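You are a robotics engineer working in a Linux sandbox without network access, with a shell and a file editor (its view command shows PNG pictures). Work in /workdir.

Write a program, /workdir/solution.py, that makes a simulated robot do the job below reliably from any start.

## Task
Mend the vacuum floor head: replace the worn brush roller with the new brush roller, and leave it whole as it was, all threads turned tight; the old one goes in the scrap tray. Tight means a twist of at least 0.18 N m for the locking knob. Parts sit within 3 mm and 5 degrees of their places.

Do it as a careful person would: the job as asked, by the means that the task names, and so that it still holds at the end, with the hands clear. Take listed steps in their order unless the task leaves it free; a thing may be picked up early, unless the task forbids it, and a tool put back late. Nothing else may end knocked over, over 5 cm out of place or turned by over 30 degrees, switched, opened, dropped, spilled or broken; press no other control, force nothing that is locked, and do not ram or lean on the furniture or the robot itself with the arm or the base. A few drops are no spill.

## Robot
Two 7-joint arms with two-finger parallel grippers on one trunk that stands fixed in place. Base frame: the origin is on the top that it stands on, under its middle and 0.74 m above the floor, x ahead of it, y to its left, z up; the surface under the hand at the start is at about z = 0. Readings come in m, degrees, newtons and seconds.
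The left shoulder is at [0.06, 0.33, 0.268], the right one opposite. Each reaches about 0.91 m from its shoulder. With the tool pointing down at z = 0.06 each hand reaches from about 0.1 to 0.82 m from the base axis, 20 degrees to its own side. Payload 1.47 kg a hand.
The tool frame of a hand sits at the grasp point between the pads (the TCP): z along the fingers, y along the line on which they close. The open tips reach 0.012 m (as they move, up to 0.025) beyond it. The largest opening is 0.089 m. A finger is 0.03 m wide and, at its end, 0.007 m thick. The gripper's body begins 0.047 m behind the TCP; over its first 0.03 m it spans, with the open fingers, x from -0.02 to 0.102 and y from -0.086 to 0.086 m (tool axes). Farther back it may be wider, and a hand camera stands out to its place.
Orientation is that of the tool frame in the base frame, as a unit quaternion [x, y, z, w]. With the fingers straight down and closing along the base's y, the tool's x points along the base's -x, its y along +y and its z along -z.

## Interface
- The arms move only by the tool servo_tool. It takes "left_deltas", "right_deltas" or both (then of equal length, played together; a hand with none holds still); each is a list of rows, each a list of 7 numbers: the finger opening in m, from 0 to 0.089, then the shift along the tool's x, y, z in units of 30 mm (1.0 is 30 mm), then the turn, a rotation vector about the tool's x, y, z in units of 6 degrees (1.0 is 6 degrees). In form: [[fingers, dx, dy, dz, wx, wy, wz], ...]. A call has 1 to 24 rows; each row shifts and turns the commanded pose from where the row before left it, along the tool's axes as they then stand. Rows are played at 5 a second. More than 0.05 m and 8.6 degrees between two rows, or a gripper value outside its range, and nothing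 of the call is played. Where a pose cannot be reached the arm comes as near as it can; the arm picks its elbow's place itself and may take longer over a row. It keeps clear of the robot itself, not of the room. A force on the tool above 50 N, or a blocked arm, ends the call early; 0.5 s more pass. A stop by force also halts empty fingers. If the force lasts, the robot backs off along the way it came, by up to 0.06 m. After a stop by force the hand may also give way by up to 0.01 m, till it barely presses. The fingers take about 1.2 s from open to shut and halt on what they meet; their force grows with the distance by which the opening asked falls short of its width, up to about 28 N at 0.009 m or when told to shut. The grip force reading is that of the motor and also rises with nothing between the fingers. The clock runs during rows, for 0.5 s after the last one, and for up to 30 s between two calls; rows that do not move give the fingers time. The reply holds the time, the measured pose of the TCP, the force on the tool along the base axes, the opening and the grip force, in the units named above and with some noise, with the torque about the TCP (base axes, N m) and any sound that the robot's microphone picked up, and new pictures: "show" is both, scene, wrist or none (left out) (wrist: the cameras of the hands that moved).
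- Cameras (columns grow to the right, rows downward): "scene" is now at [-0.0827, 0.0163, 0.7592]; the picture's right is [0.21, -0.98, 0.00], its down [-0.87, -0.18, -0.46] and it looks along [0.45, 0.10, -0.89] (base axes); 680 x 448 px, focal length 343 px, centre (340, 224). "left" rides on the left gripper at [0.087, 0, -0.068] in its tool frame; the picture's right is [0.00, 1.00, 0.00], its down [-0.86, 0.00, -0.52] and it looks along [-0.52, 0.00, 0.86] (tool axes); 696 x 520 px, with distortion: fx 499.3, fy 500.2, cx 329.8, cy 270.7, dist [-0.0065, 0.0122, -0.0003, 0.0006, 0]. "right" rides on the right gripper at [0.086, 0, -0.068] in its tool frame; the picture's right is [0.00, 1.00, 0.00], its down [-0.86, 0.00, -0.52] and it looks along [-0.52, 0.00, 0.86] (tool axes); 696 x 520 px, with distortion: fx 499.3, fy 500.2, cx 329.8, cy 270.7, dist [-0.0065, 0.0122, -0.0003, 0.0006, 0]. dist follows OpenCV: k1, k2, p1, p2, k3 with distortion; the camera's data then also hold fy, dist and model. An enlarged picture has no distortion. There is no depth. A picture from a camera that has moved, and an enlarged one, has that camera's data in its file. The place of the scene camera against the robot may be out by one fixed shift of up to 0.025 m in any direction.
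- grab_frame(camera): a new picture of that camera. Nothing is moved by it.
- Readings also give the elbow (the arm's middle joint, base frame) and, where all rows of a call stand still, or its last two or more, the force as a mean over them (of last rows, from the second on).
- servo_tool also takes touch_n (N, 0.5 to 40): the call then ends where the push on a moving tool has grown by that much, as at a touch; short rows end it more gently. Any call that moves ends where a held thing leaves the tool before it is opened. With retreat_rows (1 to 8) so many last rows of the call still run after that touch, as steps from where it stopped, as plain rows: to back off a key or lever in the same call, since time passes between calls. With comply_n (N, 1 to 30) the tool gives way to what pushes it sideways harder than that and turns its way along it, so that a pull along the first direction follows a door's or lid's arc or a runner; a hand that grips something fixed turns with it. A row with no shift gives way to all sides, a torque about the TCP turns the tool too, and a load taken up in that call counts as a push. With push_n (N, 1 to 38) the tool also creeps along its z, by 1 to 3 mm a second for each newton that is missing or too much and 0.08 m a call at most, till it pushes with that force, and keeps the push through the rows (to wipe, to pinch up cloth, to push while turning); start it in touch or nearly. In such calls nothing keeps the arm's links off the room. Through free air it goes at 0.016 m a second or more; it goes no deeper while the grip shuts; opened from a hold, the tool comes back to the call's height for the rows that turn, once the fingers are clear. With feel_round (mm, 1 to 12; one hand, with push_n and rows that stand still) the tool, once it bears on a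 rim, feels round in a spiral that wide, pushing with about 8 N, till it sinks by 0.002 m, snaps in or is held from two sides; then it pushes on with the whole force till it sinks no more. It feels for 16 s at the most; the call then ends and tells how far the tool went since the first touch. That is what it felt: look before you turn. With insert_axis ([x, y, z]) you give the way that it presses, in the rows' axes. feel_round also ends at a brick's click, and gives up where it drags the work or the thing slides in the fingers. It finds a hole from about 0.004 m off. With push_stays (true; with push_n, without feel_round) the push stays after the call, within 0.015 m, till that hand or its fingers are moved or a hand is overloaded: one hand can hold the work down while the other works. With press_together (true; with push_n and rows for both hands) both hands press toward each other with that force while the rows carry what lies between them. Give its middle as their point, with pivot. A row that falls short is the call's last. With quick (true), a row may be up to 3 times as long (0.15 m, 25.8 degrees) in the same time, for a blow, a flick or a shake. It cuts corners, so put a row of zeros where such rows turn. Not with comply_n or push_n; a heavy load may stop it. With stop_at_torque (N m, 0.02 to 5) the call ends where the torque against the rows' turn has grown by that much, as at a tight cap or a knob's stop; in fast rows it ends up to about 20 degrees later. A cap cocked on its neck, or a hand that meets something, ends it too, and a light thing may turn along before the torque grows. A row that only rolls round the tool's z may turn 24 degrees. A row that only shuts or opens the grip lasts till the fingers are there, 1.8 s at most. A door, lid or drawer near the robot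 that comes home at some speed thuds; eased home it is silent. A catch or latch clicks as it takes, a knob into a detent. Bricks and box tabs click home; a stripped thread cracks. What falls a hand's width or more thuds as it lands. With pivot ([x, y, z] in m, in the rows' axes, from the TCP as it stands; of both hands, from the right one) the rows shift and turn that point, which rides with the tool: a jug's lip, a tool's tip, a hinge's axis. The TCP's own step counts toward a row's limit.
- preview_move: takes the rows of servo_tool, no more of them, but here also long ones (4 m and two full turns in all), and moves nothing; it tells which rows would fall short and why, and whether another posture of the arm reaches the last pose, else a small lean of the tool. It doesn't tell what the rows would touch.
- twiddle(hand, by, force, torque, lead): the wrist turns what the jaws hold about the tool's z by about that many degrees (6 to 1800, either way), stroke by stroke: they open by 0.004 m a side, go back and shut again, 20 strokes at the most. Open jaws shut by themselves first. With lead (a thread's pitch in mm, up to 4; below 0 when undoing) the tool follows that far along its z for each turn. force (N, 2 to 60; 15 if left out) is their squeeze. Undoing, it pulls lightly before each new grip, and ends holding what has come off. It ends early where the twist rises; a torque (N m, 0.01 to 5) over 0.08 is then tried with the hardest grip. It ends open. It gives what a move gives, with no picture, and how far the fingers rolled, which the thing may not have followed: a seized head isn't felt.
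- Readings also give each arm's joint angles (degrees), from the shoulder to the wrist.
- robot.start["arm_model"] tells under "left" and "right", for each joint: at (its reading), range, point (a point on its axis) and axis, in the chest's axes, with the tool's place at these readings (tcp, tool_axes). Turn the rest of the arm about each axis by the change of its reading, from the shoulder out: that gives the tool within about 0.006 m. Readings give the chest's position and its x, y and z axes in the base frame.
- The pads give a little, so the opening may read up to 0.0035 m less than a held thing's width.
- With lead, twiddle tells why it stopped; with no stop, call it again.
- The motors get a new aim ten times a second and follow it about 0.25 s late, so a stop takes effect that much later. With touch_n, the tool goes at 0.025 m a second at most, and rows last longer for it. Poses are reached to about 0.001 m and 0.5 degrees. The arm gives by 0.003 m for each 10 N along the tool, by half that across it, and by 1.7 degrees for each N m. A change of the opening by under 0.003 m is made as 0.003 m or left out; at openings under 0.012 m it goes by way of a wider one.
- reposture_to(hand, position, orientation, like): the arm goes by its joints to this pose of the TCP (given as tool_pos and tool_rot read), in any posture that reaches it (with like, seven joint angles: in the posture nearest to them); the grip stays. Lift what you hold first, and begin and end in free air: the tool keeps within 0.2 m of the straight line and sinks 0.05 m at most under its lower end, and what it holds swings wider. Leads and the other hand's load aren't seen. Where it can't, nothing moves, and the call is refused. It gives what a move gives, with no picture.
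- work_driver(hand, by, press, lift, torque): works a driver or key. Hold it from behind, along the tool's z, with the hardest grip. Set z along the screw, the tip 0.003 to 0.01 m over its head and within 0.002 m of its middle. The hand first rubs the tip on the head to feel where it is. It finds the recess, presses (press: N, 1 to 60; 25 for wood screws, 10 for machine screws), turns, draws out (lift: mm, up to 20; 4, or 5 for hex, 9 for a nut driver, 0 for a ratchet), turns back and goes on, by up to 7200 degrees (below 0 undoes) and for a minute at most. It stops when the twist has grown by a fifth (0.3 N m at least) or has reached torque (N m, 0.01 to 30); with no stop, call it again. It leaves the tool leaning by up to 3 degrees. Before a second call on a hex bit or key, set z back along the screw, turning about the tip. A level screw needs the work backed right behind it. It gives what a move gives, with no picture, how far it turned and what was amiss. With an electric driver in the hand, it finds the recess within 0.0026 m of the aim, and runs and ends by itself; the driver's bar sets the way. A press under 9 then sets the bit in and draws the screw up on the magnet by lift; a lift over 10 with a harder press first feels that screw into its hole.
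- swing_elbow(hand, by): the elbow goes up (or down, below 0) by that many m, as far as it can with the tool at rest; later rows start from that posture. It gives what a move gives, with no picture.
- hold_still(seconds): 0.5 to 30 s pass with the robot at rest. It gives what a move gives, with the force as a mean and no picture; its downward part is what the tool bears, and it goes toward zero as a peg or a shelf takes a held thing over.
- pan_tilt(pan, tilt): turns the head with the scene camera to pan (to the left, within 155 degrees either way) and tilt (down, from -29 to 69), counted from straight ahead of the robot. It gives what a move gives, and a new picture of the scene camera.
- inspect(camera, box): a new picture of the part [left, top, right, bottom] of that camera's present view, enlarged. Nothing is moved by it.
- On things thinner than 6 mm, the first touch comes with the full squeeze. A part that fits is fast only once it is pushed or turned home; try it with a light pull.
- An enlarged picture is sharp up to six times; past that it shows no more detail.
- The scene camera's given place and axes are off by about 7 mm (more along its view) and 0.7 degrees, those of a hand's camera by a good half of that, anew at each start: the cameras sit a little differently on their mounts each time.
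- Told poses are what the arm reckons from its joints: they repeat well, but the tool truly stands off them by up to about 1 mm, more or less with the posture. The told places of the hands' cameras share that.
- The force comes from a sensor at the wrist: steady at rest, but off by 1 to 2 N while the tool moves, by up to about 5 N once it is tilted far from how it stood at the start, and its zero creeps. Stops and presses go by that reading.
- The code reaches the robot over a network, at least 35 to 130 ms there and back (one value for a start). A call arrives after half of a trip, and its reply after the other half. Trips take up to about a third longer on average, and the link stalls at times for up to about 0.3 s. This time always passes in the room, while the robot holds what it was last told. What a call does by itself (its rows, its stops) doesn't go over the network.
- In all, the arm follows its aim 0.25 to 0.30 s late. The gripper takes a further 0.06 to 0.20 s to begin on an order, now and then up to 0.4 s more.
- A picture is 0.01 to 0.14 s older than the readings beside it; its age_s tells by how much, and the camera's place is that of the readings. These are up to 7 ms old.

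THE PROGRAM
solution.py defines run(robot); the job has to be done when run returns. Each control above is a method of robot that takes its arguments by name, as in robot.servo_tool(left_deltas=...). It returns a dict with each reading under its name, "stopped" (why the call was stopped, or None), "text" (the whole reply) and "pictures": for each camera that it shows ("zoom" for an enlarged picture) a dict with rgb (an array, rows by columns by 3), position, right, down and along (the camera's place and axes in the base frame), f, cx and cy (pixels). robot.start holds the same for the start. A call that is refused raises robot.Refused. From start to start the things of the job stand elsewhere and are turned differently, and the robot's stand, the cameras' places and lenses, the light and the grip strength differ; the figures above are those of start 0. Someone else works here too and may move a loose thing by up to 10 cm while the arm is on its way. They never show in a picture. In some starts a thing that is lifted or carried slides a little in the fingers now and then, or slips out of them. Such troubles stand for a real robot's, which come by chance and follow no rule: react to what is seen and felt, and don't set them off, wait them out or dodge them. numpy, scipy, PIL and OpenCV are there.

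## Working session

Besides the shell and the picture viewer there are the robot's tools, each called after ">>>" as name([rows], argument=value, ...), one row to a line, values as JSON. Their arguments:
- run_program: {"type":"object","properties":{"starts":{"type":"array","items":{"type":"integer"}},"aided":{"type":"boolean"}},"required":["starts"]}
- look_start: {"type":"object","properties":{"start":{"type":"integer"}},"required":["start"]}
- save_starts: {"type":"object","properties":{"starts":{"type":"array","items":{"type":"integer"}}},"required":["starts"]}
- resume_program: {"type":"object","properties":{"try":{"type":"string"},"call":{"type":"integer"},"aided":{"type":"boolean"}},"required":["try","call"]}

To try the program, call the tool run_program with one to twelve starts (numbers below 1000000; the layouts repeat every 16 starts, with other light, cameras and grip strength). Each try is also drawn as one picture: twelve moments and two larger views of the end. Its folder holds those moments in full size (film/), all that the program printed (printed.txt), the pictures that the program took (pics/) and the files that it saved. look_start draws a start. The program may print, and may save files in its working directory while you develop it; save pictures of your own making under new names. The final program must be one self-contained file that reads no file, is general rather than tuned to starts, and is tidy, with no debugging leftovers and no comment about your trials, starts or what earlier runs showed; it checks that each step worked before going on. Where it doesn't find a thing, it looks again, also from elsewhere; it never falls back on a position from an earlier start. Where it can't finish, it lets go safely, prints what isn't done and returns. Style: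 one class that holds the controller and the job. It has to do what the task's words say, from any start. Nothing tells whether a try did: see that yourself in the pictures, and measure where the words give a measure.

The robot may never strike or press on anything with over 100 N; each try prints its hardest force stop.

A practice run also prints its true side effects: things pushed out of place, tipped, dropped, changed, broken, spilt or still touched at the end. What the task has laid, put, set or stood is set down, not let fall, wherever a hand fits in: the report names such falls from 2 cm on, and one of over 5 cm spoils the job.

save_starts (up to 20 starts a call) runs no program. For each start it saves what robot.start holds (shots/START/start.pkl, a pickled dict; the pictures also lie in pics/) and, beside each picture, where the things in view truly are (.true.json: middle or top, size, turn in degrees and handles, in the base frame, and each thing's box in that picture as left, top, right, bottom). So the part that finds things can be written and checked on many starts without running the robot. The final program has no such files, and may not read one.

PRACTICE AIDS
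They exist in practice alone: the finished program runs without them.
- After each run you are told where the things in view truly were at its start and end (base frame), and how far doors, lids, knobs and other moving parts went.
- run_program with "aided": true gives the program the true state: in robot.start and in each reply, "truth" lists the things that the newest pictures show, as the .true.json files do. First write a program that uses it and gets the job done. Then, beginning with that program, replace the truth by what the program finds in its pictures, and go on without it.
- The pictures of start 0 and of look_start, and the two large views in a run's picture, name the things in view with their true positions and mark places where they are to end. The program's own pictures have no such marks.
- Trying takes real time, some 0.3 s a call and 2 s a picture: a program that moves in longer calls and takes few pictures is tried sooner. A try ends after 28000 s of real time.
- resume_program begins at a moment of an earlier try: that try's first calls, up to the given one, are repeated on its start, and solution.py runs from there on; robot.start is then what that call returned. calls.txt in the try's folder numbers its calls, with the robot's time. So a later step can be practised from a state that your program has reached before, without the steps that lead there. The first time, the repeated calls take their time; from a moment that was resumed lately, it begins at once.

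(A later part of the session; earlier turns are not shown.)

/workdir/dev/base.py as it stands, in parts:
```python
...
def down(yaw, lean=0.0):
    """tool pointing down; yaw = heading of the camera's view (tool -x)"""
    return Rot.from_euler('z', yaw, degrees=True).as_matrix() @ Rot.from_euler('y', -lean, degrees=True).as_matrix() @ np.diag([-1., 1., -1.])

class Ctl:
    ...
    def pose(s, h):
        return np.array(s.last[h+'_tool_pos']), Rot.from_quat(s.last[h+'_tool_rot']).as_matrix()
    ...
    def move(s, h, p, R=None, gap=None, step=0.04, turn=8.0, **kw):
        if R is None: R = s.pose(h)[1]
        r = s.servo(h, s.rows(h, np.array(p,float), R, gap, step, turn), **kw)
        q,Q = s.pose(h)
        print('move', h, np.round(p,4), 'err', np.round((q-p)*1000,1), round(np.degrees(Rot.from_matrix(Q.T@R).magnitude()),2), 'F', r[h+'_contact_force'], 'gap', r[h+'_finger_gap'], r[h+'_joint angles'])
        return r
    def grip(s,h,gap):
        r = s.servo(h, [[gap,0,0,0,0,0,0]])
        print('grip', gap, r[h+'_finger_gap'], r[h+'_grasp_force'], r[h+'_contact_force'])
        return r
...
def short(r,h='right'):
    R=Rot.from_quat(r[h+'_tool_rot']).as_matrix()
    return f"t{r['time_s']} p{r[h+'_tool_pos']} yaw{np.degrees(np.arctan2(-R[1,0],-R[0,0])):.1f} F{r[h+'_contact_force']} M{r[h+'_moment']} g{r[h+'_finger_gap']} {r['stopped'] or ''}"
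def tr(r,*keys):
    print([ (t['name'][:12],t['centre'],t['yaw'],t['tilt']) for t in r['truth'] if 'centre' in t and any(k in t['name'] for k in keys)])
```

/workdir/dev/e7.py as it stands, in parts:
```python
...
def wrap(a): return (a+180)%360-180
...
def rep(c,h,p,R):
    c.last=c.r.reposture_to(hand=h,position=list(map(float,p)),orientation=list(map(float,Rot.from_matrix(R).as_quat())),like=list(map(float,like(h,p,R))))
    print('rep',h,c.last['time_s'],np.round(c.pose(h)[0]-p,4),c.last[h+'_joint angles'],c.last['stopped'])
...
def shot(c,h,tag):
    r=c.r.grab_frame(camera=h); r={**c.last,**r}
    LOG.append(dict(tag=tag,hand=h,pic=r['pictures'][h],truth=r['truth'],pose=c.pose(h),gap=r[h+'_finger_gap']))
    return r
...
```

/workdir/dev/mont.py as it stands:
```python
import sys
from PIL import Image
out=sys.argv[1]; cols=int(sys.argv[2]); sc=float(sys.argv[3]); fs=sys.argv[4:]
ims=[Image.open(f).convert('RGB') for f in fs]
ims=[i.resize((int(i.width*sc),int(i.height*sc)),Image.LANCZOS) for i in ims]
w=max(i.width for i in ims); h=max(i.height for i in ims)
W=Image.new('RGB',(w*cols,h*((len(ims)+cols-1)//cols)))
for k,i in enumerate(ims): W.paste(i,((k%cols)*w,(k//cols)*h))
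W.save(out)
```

```bash
cd /workdir && cat dev/base.py && cat dev/e7.py && cat dev/kin.py
```

```text
import numpy as np, cv2, pickle, time
from scipy.spatial.transform import Rotation as Rot

def down(yaw, lean=0.0):
    """tool pointing down; yaw = heading of the camera's view (tool -x)"""
    return Rot.from_euler('z', yaw, degrees=True).as_matrix() @ Rot.from_euler('y', -lean, degrees=True).as_matrix() @ np.diag([-1., 1., -1.])

class Ctl:
    def __init__(s, robot):
        s.r = robot; s.last = robot.start; s.gap = {h: robot.start[h+'_finger_gap'] for h in ('left','right')}
        s.n=0
    def pose(s, h):
        return np.array(s.last[h+'_tool_pos']), Rot.from_quat(s.last[h+'_tool_rot']).as_matrix()
    def rows(s, h, p1, R1, gap=None, step=0.04, turn=8.0, start=None):
        p0, R0 = start or s.pose(h)
        if gap is None: gap = s.gap[h]
        rv = Rot.from_matrix(R0.T @ R1).as_rotvec()
        n = max(1, int(np.ceil(max(np.linalg.norm(p1-p0)/step, np.degrees(np.linalg.norm(rv))/turn))))
        out=[]; R=R0
        for i in range(n):
            d = R.T @ (p1-p0)/n
            out.append([gap, *(d/0.03), *(np.degrees(rv)/n/6)])
            R = R @ Rot.from_rotvec(rv/n).as_matrix()
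        return [[float(x) for x in r] for r in out]
    def servo(s, h, rows, **kw):
        for i in range(0, len(rows), 24):
            s.last = s.r.servo_tool(**{h+'_deltas': rows[i:i+24]}, **kw)
            s.gap[h] = rows[-1][0]
            if s.last['stopped']: print('STOP', s.last['stopped']); break
        return s.last
    def move(s, h, p, R=None, gap=None, step=0.04, turn=8.0, **kw):
        if R is None: R = s.pose(h)[1]
        r = s.servo(h, s.rows(h, np.array(p,float), R, gap, step, turn), **kw)
        q,Q = s.pose(h)
        print('move', h, np.round(p,4), 'err', np.round((q-p)*1000,1), round(np.degrees(Rot.from_matrix(Q.T@R).magnitude()),2), 'F', r[h+'_contact_force'], 'gap', r[h+'_finger_gap'], r[h+'_joint angles'])
        return r
    def grip(s,h,gap):
        r = s.servo(h, [[gap,0,0,0,0,0,0]])
        print('grip', gap, r[h+'_finger_gap'], r[h+'_grasp_force'], r[h+'_contact_force'])
        return r
    def look(s, h, target, yaw, dist, lean=0):
        R = down(yaw, lean)
        cam = np.array([0.087,0,-0.068]); al=np.array([-0.52,0,0.856])
        p = np.array(target) - R@(cam+al*dist)
        return s.move(h, p, R, show='wrist')
    def thing(s, name, rep=None):
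        rep = rep or s.r.start
        return [t for t in rep['truth'] if t['name']==name and 'centre' in t]
def txt(r,h='right'):
    o='left' if h=='right' else 'right'
    return ' | '.join(l.replace(h+'_','') for l in r['text'].split('\n') if not l.startswith((o+'_',o+' j','chest','head',h+'_elbow',h+'_tool_rot',h+' joints allow')))
def short(r,h='right'):
    R=Rot.from_quat(r[h+'_tool_rot']).as_matrix()
    return f"t{r['time_s']} p{r[h+'_tool_pos']} yaw{np.degrees(np.arctan2(-R[1,0],-R[0,0])):.1f} F{r[h+'_contact_force']} M{r[h+'_moment']} g{r[h+'_finger_gap']} {r['stopped'] or ''}"
def tr(r,*keys):
    print([ (t['name'][:12],t['centre'],t['yaw'],t['tilt']) for t in r['truth'] if 'centre' in t and any(k in t['name'] for k in keys)])
BASE={'left':np.array([0.06,0.33]),'right':np.array([0.06,-0.33])}
SG={'left':-1,'right':1}
def wrap(a): return (a+180)%360-180
def heading(h,p,R):
    w=(np.array(p)-0.247*R[:,2])[:2]-BASE[h]; return np.degrees(np.arctan2(w[1],w[0]))
def yawof(R): return np.degrees(np.arctan2(-R[0,1],R[1,1]))
def like(h,p,R):
    a=heading(h,p,R); return [SG[h]*a,0,0,120,0,60,SG[h]*wrap(a-yawof(R)-180)]
def rep(c,h,p,R):
    c.last=c.r.reposture_to(hand=h,position=list(map(float,p)),orientation=list(map(float,Rot.from_matrix(R).as_quat())),like=list(map(float,like(h,p,R))))
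    print('rep',h,c.last['time_s'],np.round(c.pose(h)[0]-p,4),c.last[h+'_joint angles'],c.last['stopped'])
LOG=[]
def shot(c,h,tag):
    r=c.r.grab_frame(camera=h); r={**c.last,**r}
    LOG.append(dict(tag=tag,hand=h,pic=r['pictures'][h],truth=r['truth'],pose=c.pose(h),gap=r[h+'_finger_gap']))
    return r
def run(robot):
    import sys; sys.stdout=open('log.txt','w',buffering=1)
    try: go(robot)
    finally: pickle.dump(LOG,open('log.pkl','wb'))
def go(robot):
    c=Ctl(robot)
    T={}
    for y in (0.5,0.17):
        for h,s in (('left',1),('right',-1)):
            rep(c,h,np.array([0.40,s*y,0.45]),down(180,-20))
        for h in ('left','right'):
            r=shot(c,h,'survey')
            for t in r['truth']:
                if 'centre' in t: T[t['name']]=t
    for h,s in (('left',1),('right',-1)):
        rep(c,h,np.array([0.40,s*0.5,0.45]),down(180,-20))
    P=np.array(T['sole plate']['centre']); ya=T['sole plate']['yaw']+90
    h='left' if P[1]>-0.05 else 'right'
    for dy,lean,d in ((180,-25,0.3),(90,-10,0.24),(-90,-10,0.24),(0,0,0.24)):
        R=down(ya+dy,lean); p=P-R@(np.array([0.087,0,-0.068])+np.array([-0.52,0,0.856])*d)
        try: rep(c,h,p,R); r=shot(c,h,'head'); tr(r,'head')
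        except robot.Refused as e: print('refused',e)
    if h=='right': rep(c,h,np.array([0.40,-0.5,0.45]),down(180,-20))
    h='left'
    t=T['new brush roller']; 
    for k in range(3):
        P=np.array(t['centre']); ya=t['yaw']
        if abs(wrap(ya-heading(h,P,down(0))))<90: ya+=180
        if np.linalg.norm(P[:2]-BASE[h])<0.185: print('near'); return
        rep(c,h,P+[0,0,0.22],down(ya)); r=shot(c,h,'roller'); tr(r,'new')
        t=[t for t in r['truth'] if t['name']=='new brush roller'][0]
        if np.linalg.norm(np.array(t['centre'])-P)>0.003: print('MOVED'); continue
        c.move(h,P+[0,0,0.06],down(ya),gap=0.06); r=shot(c,h,'roller'); tr(r,'new')
        t=[t for t in r['truth'] if t['name']=='new brush roller'][0]
        if np.linalg.norm(np.array(t['centre'])-P)>0.003: print('MOVED'); continue
        break
    c.move(h,P+[0,0,0.014],down(ya),touch_n=4); c.grip(h,0)
    for k,d in enumerate([[0,0,0.06],[0,0,0.09],[0.02,-0.1,0.09],[0.02,-0.2,0.09],[0.02,-0.1,0.09],[0,0,0.09],[0.02,-0.1,0.09],[0.02,-0.2,0.09],[0.02,-0.1,0.09],[0,0,0.09]]):
        r=c.servo(h,c.rows(h,P+d,down(ya),step=0.02)); r=shot(c,h,'held')
        tt=[t for t in r['truth'] if t['name']=='new brush roller']
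        p,R=c.pose(h)
        if tt: print('held',r['time_s'],np.round(R.T@(tt[0]['centre']-p)*1000),round(wrap(tt[0]['yaw']-yawof(R)),1),tt[0]['tilt'],r[h+'_finger_gap'],r['stopped'])
        if r[h+'_finger_gap']<0.02: print(txt(r,h)); break
    for k in range(4):
        r=c.servo(h,[[0,0,0,0,0,0,0]]); print('zero',r[h+'_tool_pos'],r[h+'_tool_rot'])
    for k in range(6):
        r=c.servo(h,[[0,0,0,0.0033,0,0,0]]); print('tiny',r[h+'_tool_pos'],r[h+'_tool_rot'])
    for k in range(6):
        r=c.servo(h,[[0,0,0,0.033,0,0,0]]*2,touch_n=5); print('2mm',r[h+'_tool_pos'],r[h+'_tool_rot'])
import numpy as np, pickle
from scipy.spatial.transform import Rotation as Rot
from scipy.optimize import least_squares
class Arm:
    def __init__(s,m,chest=np.array([0,0,0.268])):
        s.at=np.radians(m['at']); s.rng=np.radians(m['range']); s.pt=np.array(m['point'])+chest; s.ax=np.array(m['axis']); s.ax/=np.linalg.norm(s.ax,axis=1)[:,None]
        s.tcp=np.array(m['tcp'])+chest; s.R=np.array(m['tool_axes']).T
    def fk(s,q):
        R=np.eye(3); t=np.zeros(3); P=[]
        for i in range(7):
            P.append(R@s.pt[i]+t)
            r=Rot.from_rotvec(s.ax[i]*(q[i]-s.at[i])).as_matrix()
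            t=t+R@(s.pt[i]-r@s.pt[i]); R=R@r
        return R@s.tcp+t, R@s.R, np.array(P)
    def ik(s,p,R,q0):
        def f(q):
            a,b,_=s.fk(q); return np.r_[(a-p)*10,Rot.from_matrix(b@R.T).as_rotvec()*3,(q-q0)*0.003]
        r=least_squares(f,np.clip(q0,s.rng[:,0]+.06,s.rng[:,1]-.06),bounds=(s.rng[:,0]+.05,s.rng[:,1]-.05))
        return r.x,np.linalg.norm(r.fun[:6])
if __name__=='__main__':
    import sys; sys.path.insert(0,'dev')
    from base import down
    d=pickle.load(open('shots/0/start.pkl','rb'))
    for h in ('right','left'):
        A=Arm(d['arm_model'][h]); print(np.round(A.fk(np.zeros(7))[2],4), np.round(A.fk(np.zeros(7))[0],4), np.round(A.fk(np.zeros(7))[1],2))
    A=Arm(d['arm_model']['right'])
    for z in (0.04,0.12):
      for r in (0.10,0.137,0.16,0.18,0.2,0.25,0.3,0.6,0.7,0.72):
        out=[]
        for q0 in ([0,0,0,150,0,30,0],[0,30,0,150,170,-30,170],[60,30,-90,150,60,30,0]):
            q,e=A.ik(np.array([0.06+r,-0.33,z]),down(180),np.radians(q0)); out.append(f'{np.round(np.degrees(q)).astype(int)} {e:.2f}')
        print(z,r,*out)
```

```bash
cd /workdir && python3 dev/dims.py && cat runs/008_start0/calls.txt | tail -25 | cut -c1-200; cat shots/0/pics/000_scene.true.json | head -c 3000
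```

```text
[  0.31565842   0.04823078   0.         -48.14546629   0.
   0.        ] 0.5942839391115253 3219 [ 0.00335356 -0.00233604 -0.00820323  1.20263296 -0.60399377 -0.37580619] 0.20639252662658691
[ 3.14959426e-01  4.43876766e-02  0.00000000e+00 -4.92411757e+01
  0.00000000e+00  0.00000000e+00] 0.5691980127750177 1409
127 386.9 s servo_tool
128 388.1 s servo_tool
129 390.3 s servo_tool
130 391.8 s servo_tool
131 393.1 s servo_tool
132 394.9 s servo_tool
133 397.1 s servo_tool
134 400.3 s servo_tool
135 403.5 s servo_tool
136 405.2 s servo_tool
137 408.8 s servo_tool
138 410.3 s servo_tool
139 411.6 s servo_tool
140 414.9 s servo_tool
141 416.5 s hold_still
142 419.8 s servo_tool
143 423.6 s servo_tool
144 424.9 s servo_tool
145 426.2 s servo_tool
146 427.7 s servo_tool
147 430.4 s servo_tool
148 433.5 s servo_tool
149 436.6 s servo_tool
150 438.7 s servo_tool
151 441.8 s servo_tool
{"time_s": 0.0, "things": [{"name": "vacuum floor head", "centre": [0.306, 0.059, 0.024], "size": [0.25, 0.195, 0.048], "yaw": -137.0, "tilt": 0, "foot_top_z": [0.0, 0.049], "box": [300, 181, 398, 289]}, {"name": "new brush roller", "centre": [0.344, 0.428, 0.018], "size": [0.24, 0.036, 0.036], "yaw": -146.0, "tilt": 0, "foot_top_z": [0.0, 0.036], "box": [206, 151, 239, 225]}, {"name": "sole plate", "centre": [0.284, 0.083, 0.037], "size": [0.25, 0.128, 0.018], "yaw": -137.0, "tilt": 0, "foot_top_z": [0.028, 0.046], "box": [299, 187, 387, 284]}, {"name": "locking knob", "centre": [0.352, 0.084, 0.039], "size": [0.026, 0.025, 0.014], "yaw": -137.0, "tilt": 0, "foot_top_z": [0.032, 0.046], "box": [347, 197, 358, 208]}, {"name": "locking knob", "centre": [0.278, 0.016, 0.039], "size": [0.026, 0.025, 0.014], "yaw": -137.0, "tilt": 0, "foot_top_z": [0.032, 0.046], "box": [370, 228, 381, 240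]}, {"name": "worn brush roller", "centre": [0.264, 0.105, 0.026], "size": [0.24, 0.036, 0.036], "yaw": -137.0, "tilt": 3, "foot_top_z": [0.007, 0.045], "box": [309, 198, 366, 273]}, {"name": "scrap tray", "top": [0.4, -0.26, 0.004], "size": [0.072, 0.268], "yaw": -90.0}, {"name": "brush rest", "centre": [0.412, 0.333, 0.013], "size": [0.122, 0.194, 0.026], "yaw": -84.0, "tilt": 0, "foot_top_z": [0.0, 0.026], "box": [234, 141, 294, 208]}, {"name": "scrap tray", "centre": [0.4, -0.26, 0.015], "size": [0.085, 0.28, 0.03], "yaw": -90.0, "tilt": 0, "foot_top_z": [0.0, 0.03], "box": [472, 164, 514, 271]}, {"name": "motor filters box", "centre": [0.43, 0.64, 0.07], "size": [0.1, 0.055, 0.14], "yaw": -78.0, "tilt": 0, "foot_top_z": [0.0, 0.14], "box": [138, 108, 183, 160]}, {"name": "leaflet", "centre": [0.655, 0.117, 0.133], "size": [0.42, 0.193, 0.265], "yaw": -90.0, "tilt": 0, "foot_top_z": [0.0, 0.265], "box": [283, 12, 461, 156]}, {"name": "wheel wax tin lid", "centre": [0.41, -0.42, 0.027], "size": [0.074, 0.074, 0.002], "yaw": -90.0, "tilt": 0, "foot_top_z": [0.026, 0.028], "box": [544, 207, 579, 236]}, {"name": "wheel wax tin", "centre": [0.41, -0.42, 0.013], "size": [0.072, 0.072, 0.025], "yaw": -90.0, "tilt": 0, "foot_top_z": [0.0, 0.025], "box": [541, 215, 567, 238]}]}
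```

View /workdir/pics/a.png

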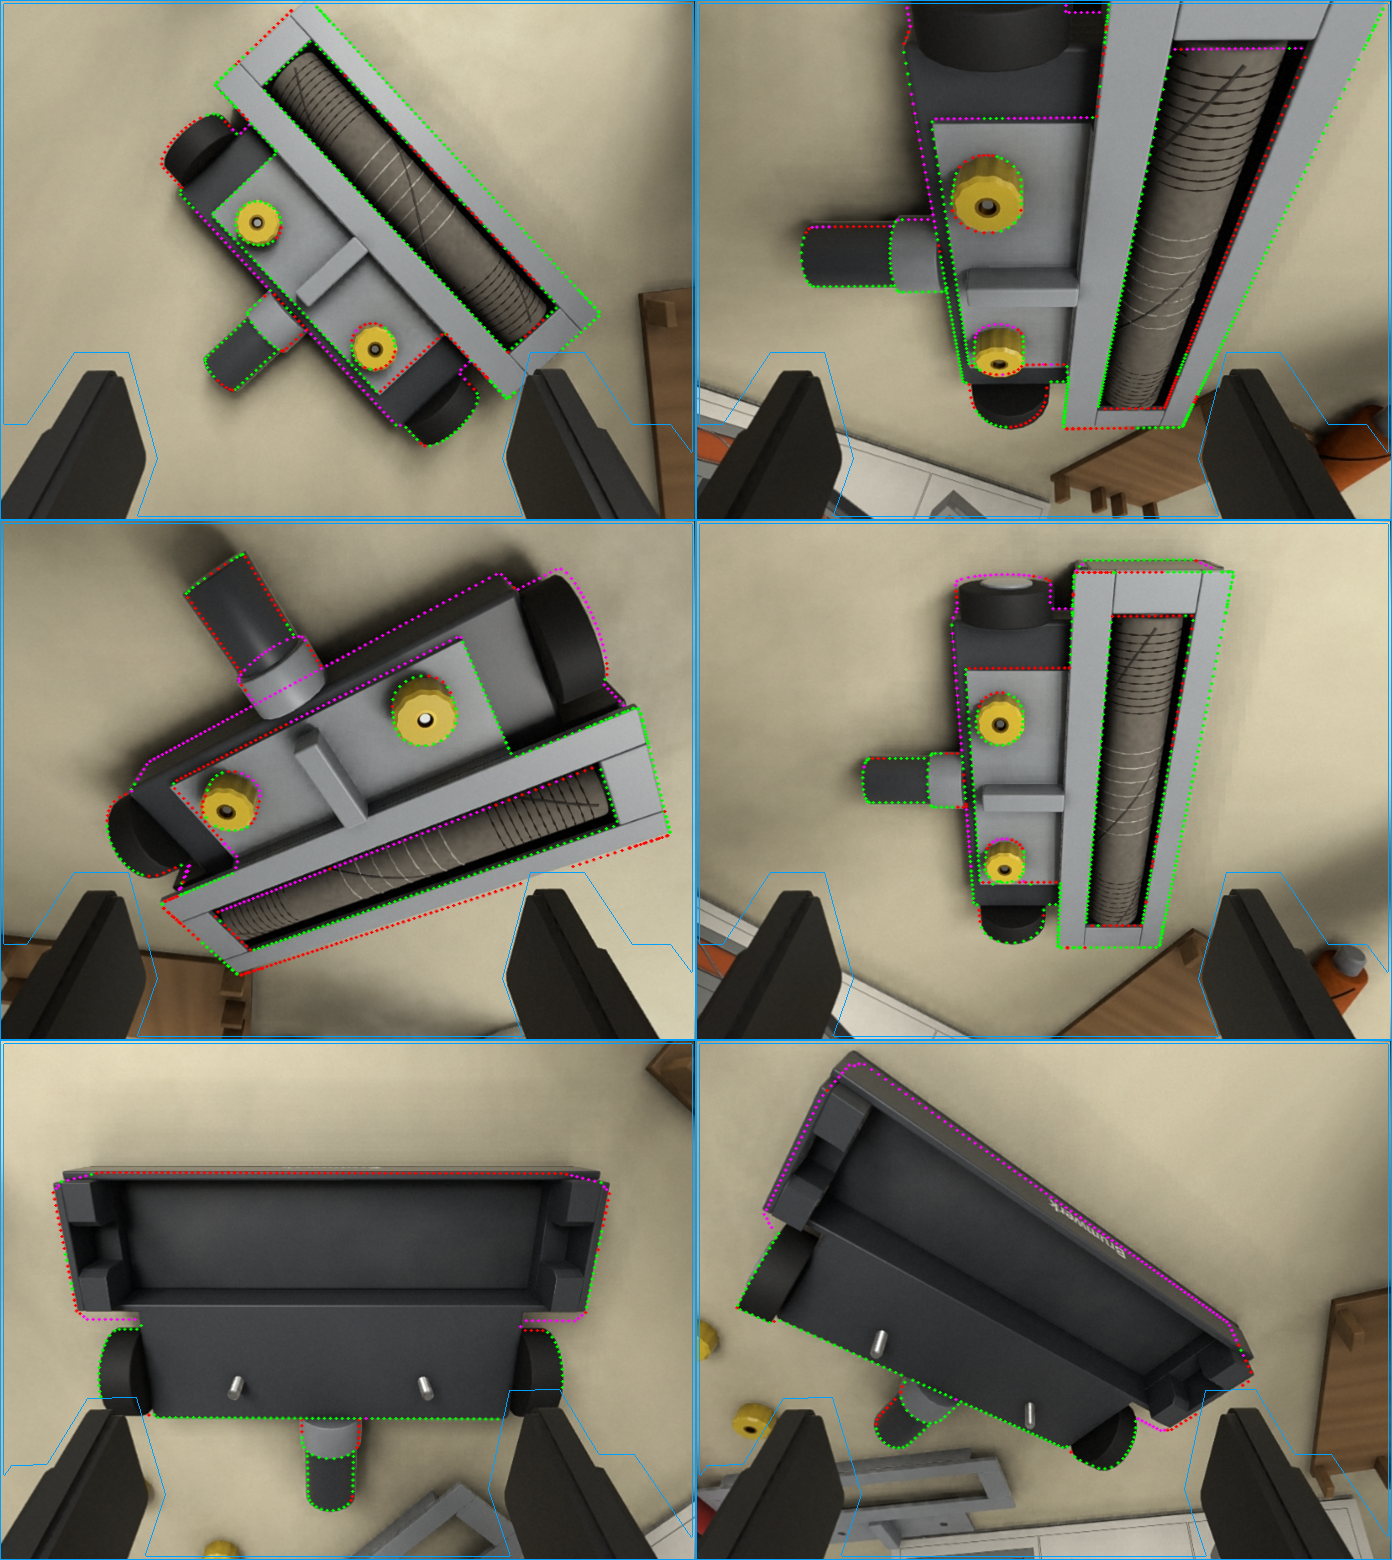

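```bash
cd /workdir && cat > dev/e8.py <<'EOF'
def get(r,name):
    return [t for t in r['truth'] if t['name']==name and 'centre' in t]
def go(robot):
    c=Ctl(robot)
    rep(c,'right',np.array([0.40,-0.25,0.25]),down(180,-10))
    h='left'
    P=np.array([0.344,0.428,0.018]); ya=-146
    rep(c,h,P+[0,0,0.15],down(ya)); c.move(h,P+[0,0,0.05],down(ya),gap=0.06)
    c.move(h,P+[0,0,0.02],down(ya),touch_n=4); c.grip(h,0); print(short(c.last,h))
    c.move(h,P+[0,0,0.12],down(ya))
    Q=np.array([0.264,0.102,0.13]); ya=-138
    c.move(h,Q,down(ya)); r=shot(c,h,'x'); tr(r,'new','head')
    t=get(r,'new brush roller')[0]; H=get(r,'vacuum floor head')[0]
    a=np.radians(H['yaw']+90); X=np.array([np.cos(a),np.sin(a),0]); Y=np.array([-X[1],X[0],0])
    seat=np.array(H['centre'])-0.062*X; seat[2]=0.026
    off=c.pose(h)[0]-t['centre']; print('off',off,seat)
    ya+=wrap(H['yaw']-t['yaw'])
    for dx,dy,dyaw in ((0.002,0,0),(0.004,0,0),(0,0.003,0),(0,0.005,0),(0,0,2),(0,0,0)):
        g=seat+off+dx*X+dy*Y
        c.move(h,g+[0,0,0.03],down(ya+dyaw))
        r=c.move(h,g+[0,0,-0.004],down(ya+dyaw),touch_n=5,step=0.004); print(dx,dy,dyaw,short(r,h)); r=shot(c,h,'x'); tr(r,'new','head')
    c.grip(h,0.046); c.move(h,g+[0,0,0.12],down(ya));  r=shot(c,h,'x'); tr(r,'new','head')
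    rep(c,'left',np.array([0.40,0.45,0.25]),down(180,-10))
EOF
mk(){ cat dev/base.py > solution.py; sed -n '1,/^def go/p' dev/e7.py | head -n -1 >> solution.py; cat $1 >> solution.py; }; mk dev/e8.py; cat > dev/mk.sh <<'EOF'
cat dev/base.py > solution.py; sed -n '1,/^def go/p' dev/e7.py | head -n -1 >> solution.py; cat $1 >> solution.py
EOF
python3 -c "import solution"
```

```text
(no output)
```

>>> resume_program(try="runs/008_start0", call=151, aided=true)

```text
start 0: the program ran to its end; ended at 482 s after 30 calls; force stops 0; side effects: none; picture: runs/012_start0/film.png
truly, at the start (base frame, m): vacuum floor head middle [0.306, 0.059, 0.024], turned -137.0 degrees; new brush roller middle [0.344, 0.428, 0.018], turned -146.0 degrees; sole plate middle [0.284, 0.083, 0.037], turned -137.0 degrees; locking knob middle [0.352, 0.084, 0.039], turned -137.0 degrees; locking knob middle [0.278, 0.016, 0.039], turned -137.0 degrees; worn brush roller middle [0.264, 0.105, 0.026], turned -137.0 degrees; scrap tray top [0.4, -0.26, 0.004], turned -90.0 degrees; brush rest middle [0.412, 0.333, 0.013], turned -84.0 degrees; scrap tray middle [0.4, -0.26, 0.015], turned -90.0 degrees; motor filters box middle [0.43, 0.64, 0.07], turned -78.0 degrees; leaflet middle [0.655, 0.117, 0.133], turned -90.0 degrees; wheel wax tin lid middle [0.41, -0.42, 0.027], turned -90.0 degrees; wheel wax tin middle [0.41, -0.42, 0.013], turned -90.0 degrees
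truly, at the end (base frame, m): vacuum floor head middle [0.307, 0.054, 0.024], turned -139.0 degrees; new brush roller middle [0.265, 0.101, 0.026], turned -139.0 degrees; sole plate middle [0.492, -0.085, 0.009], turned -90.0 degrees; locking knob middle [0.359, -0.119, 0.007], turned -36.0 degrees; locking knob middle [0.278, -0.113, 0.007], turned 10.0 degrees; worn brush roller middle [0.4, -0.253, 0.022], turned 180.0 degrees; scrap tray top [0.4, -0.26, 0.004], turned -90.0 degrees; scrap tray middle [0.4, -0.26, 0.015], turned -90.0 degrees; motor filters box middle [0.43, 0.64, 0.07], turned -78.0 degrees; brush rest middle [0.412, 0.333, 0.013], turned -84.0 degrees; wheel wax tin lid middle [0.41, -0.42, 0.027], turned -90.0 degrees; wheel wax tin middle [0.41, -0.42, 0.013], turned -90.0 degrees; leaflet middle [0.655, 0.117, 0.133], turned -90.0 degrees
```

```bash
cd /workdir && cut -c1-210 runs/012_start0/log.txt; tail -3 runs/012_start0/calls.txt
```

```text
rep right 443.7 [-0.0002 -0.001   0.    ] [14.2, -32.6, 0.3, 145.6, -2.7, 57.2, 15.6] None
rep left 447.8 [-0.0001  0.0002  0.0001] [-49.5, -34.2, 29.5, 154.5, 19.1, 57.5, -0.8] None
move left [0.344 0.428 0.068] err [ 0.4 -0.6  0. ] 0.35 F [0.4, 0.7, 0.0] gap 0.06 [-51.4, -16.9, 35.9, 161.8, 17.8, 33.6, 2.4]
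move left [0.344 0.428 0.038] err [ 0.  -0.2  0. ] 0.23 F [0.3, 0.7, -0.2] gap 0.06 [-53.6, -9.5, 37.9, 163.3, 14.1, 24.7, 5.1]
grip 0 0.036 28.3 [0.2, 0.6, -0.1]
t452.9 p[0.3438, 0.4278, 0.0379] yaw-145.9 F[0.2, 0.6, -0.1] M[-0.07, 0.0, 0.0] g0.036 
move left [0.344 0.428 0.138] err [-1.   0.3 -0.3] 0.43 F [0.4, 0.8, -1.6] gap 0.036 [-50.1, -30.6, 31.8, 157.4, 20.0, 51.2, -1.3]
move left [0.264 0.102 0.13 ] err [2.4 0.3 1.7] 0.4 F [0.1, 0.6, -1.4] gap 0.036 [-17.5, -51.9, 63.2, 153.5, 50.1, 66.8, 50.3]
[('vacuum floor', [0.306, 0.055, 0.024], -138.0, 0), ('new brush ro', [0.266, 0.102, 0.112], -137.0, 0)]
off [0.0004 0.0003 0.0197] [0.2645139  0.10107498 0.026     ]
move left [0.2663 0.0999 0.0757] err [-0.3  0.1 -0.2] 0.34 F [0.3, 0.8, -1.4] gap 0.036 [-22.3, -46.4, 76.0, 156.1, 57.8, 55.8, 47.0]
STOP stopped in row 9 (left hand): the force on the tool changed by as much as was asked; the commanded pose now lies on the row's line, as far along as the tool got
move left [0.2663 0.0999 0.0417] err [-0.6 -1.3  4.2] 0.34 F [0.4, 0.7, 0.1] gap 0.036 [-27.3, -42.7, 84.5, 156.4, 62.3, 49.4, 45.1]
0.002 0 0 t462.1 p[0.2657, 0.0986, 0.0459] yaw-139.3 F[0.4, 0.7, 0.1] M[-0.11, 0.06, -0.01] g0.036 stopped in row 9 (left hand): the force on the tool changed by as much as was asked; the commanded pose now lie
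[('vacuum floor', [0.307, 0.052, 0.024], -139.0, 0), ('new brush ro', [0.266, 0.099, 0.026], -139.0, 0)]
move left [0.2676 0.0984 0.0757] err [0.1 1.2 0.2] 0.49 F [0.0, 0.7, -1.4] gap 0.036 [-22.9, -45.0, 75.8, 155.6, 56.8, 55.4, 47.6]
STOP stopped in row 9 (left hand): the force on the tool changed by as much as was asked; the commanded pose now lies on the row's line, as far along as the tool got
move left [0.2676 0.0984 0.0417] err [ 0.2 -0.4  3.9] 0.35 F [0.0, 0.7, 0.1] gap 0.036 [-28.0, -42.2, 84.9, 156.0, 61.8, 49.2, 45.7]
0.004 0 0 t465.8 p[0.2678, 0.098, 0.0456] yaw-138.7 F[0.0, 0.7, 0.1] M[-0.11, 0.04, -0.01] g0.036 stopped in row 9 (left hand): the force on the tool changed by as much as was asked; the commanded pose now lies
[('vacuum floor', [0.309, 0.051, 0.024], -139.0, 0), ('new brush ro', [0.268, 0.098, 0.026], -139.0, 0)]
move left [0.2671 0.1034 0.0757] err [-0.8  0.4  0.6] 0.18 F [0.3, 0.6, -1.4] gap 0.036 [-21.6, -45.2, 74.8, 156.6, 56.6, 55.0, 47.2]
STOP stopped in row 5 (left hand): the force on the tool changed by as much as was asked; the commanded pose now lies on the row's line, as far along as the tool got
move left [0.2671 0.1034 0.0417] err [-0.   0.4 24.7] 0.44 F [0.4, 0.7, -1.5] gap 0.036 [-23.2, -43.7, 77.6, 156.7, 57.7, 52.6, 46.8]
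0 0.003 0 t468.4 p[0.2671, 0.1038, 0.0664] yaw-139.3 F[0.4, 0.7, -1.5] M[-0.09, 0.05, -0.02] g0.036 stopped in row 5 (left hand): the force on the tool changed by as much as was asked; the commanded pose now li
[('vacuum floor', [0.309, 0.053, 0.024], -139.0, 0), ('new brush ro', [0.267, 0.104, 0.047], -139.0, 1)]
move left [0.2686 0.1047 0.0757] err [ 0.5  0.4 -0.2] 0.51 F [0.3, 0.7, -1.3] gap 0.036 [-22.2, -44.1, 74.7, 156.6, 56.4, 54.3, 46.4]
STOP stopped in row 4 (left hand): the force on the tool changed by as much as was asked; the commanded pose now lies on the row's line, as far along as the tool got
move left [0.2686 0.1047 0.0417] err [-0.2 -0.4 25.6] 0.59 F [0.4, 0.9, -1.3] gap 0.036 [-23.3, -42.8, 76.9, 156.8, 57.5, 52.4, 46.2]
0 0.005 0 t470.9 p[0.2684, 0.1043, 0.0673] yaw-139.1 F[0.4, 0.9, -1.3] M[-0.13, 0.05, -0.01] g0.036 stopped in row 4 (left hand): the force on the tool changed by as much as was asked; the commanded pose now li
[('vacuum floor', [0.31, 0.053, 0.024], -139.0, 0), ('new brush ro', [0.268, 0.104, 0.048], -139.0, 1)]
move left [0.2649 0.1014 0.0757] err [ 0.3 -0.1  0. ] 0.31 F [0.3, 0.6, -1.8] gap 0.036 [-21.4, -45.0, 75.2, 156.4, 56.5, 54.7, 50.2]
STOP stopped in row 5 (left hand): the force on the tool changed by as much as was asked; the commanded pose now lies on the row's line, as far along as the tool got
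move left [0.2649 0.1014 0.0417] err [-0.   0.5 25.6] 0.21 F [0.5, 0.5, -1.6] gap 0.036 [-22.4, -43.6, 77.1, 156.8, 57.7, 52.6, 49.6]
0 0 2 t473.5 p[0.2649, 0.1019, 0.0673] yaw-136.8 F[0.5, 0.5, -1.6] M[-0.06, 0.07, -0.01] g0.036 stopped in row 5 (left hand): the force on the tool changed by as much as was asked; the commanded pose now lies o
[('vacuum floor', [0.308, 0.053, 0.024], -139.0, 0), ('new brush ro', [0.265, 0.101, 0.047], -137.0, 1)]
move left [0.2649 0.1014 0.0757] err [ 0.2 -0.2  0.6] 0.47 F [0.2, 0.8, -1.5] gap 0.036 [-21.2, -44.3, 74.9, 156.3, 55.5, 54.4, 48.8]
STOP stopped in row 9 (left hand): the force on the tool changed by as much as was asked; the commanded pose now lies on the row's line, as far along as the tool got
move left [0.2649 0.1014 0.0417] err [ 0.2 -0.6  4.6] 0.31 F [0.3, 0.9, -1.4] gap 0.036 [-26.3, -39.7, 83.4, 157.0, 59.9, 47.2, 46.3]
0 0 0 t477.2 p[0.2651, 0.1008, 0.0463] yaw-139.3 F[0.3, 0.9, -1.4] M[-0.14, 0.02, 0.01] g0.036 stopped in row 9 (left hand): the force on the tool changed by as much as was asked; the commanded pose now lies on
[('vacuum floor', [0.307, 0.054, 0.024], -139.0, 0), ('new brush ro', [0.265, 0.101, 0.027], -139.0, 0)]
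grip 0.046 0.0465 0.1 [0.2, 0.8, 0.1]
move left [0.2649 0.1014 0.1657] err [-0.2  0.3 -0. ] 0.42 F [0.0, 1.1, -0.2] gap 0.0465 [-14.4, -52.1, 56.3, 151.0, 44.4, 71.0, 51.9]
[('vacuum floor', [0.307, 0.054, 0.024], -139.0, 0), ('new brush ro', [0.265, 0.101, 0.026], -139.0, 1)]
rep left 482.4 [-0.0003  0.0008  0.    ] [-20.8, -29.6, -0.6, 143.5, 3.9, 56.8, -23.4] None
179 479.9 s servo_tool
180 480.1 s grab_frame
181 482.4 s reposture_to
```

```bash
cd /workdir
python3 dev/mont.py pics/a.png 2 1 runs/008_start0/pics/165_right.png runs/007_start0/pics/156_right.png runs/008_start0/pics/183_right.png runs/008_start0/pics/186_right.png
```

```text
(no output)
```

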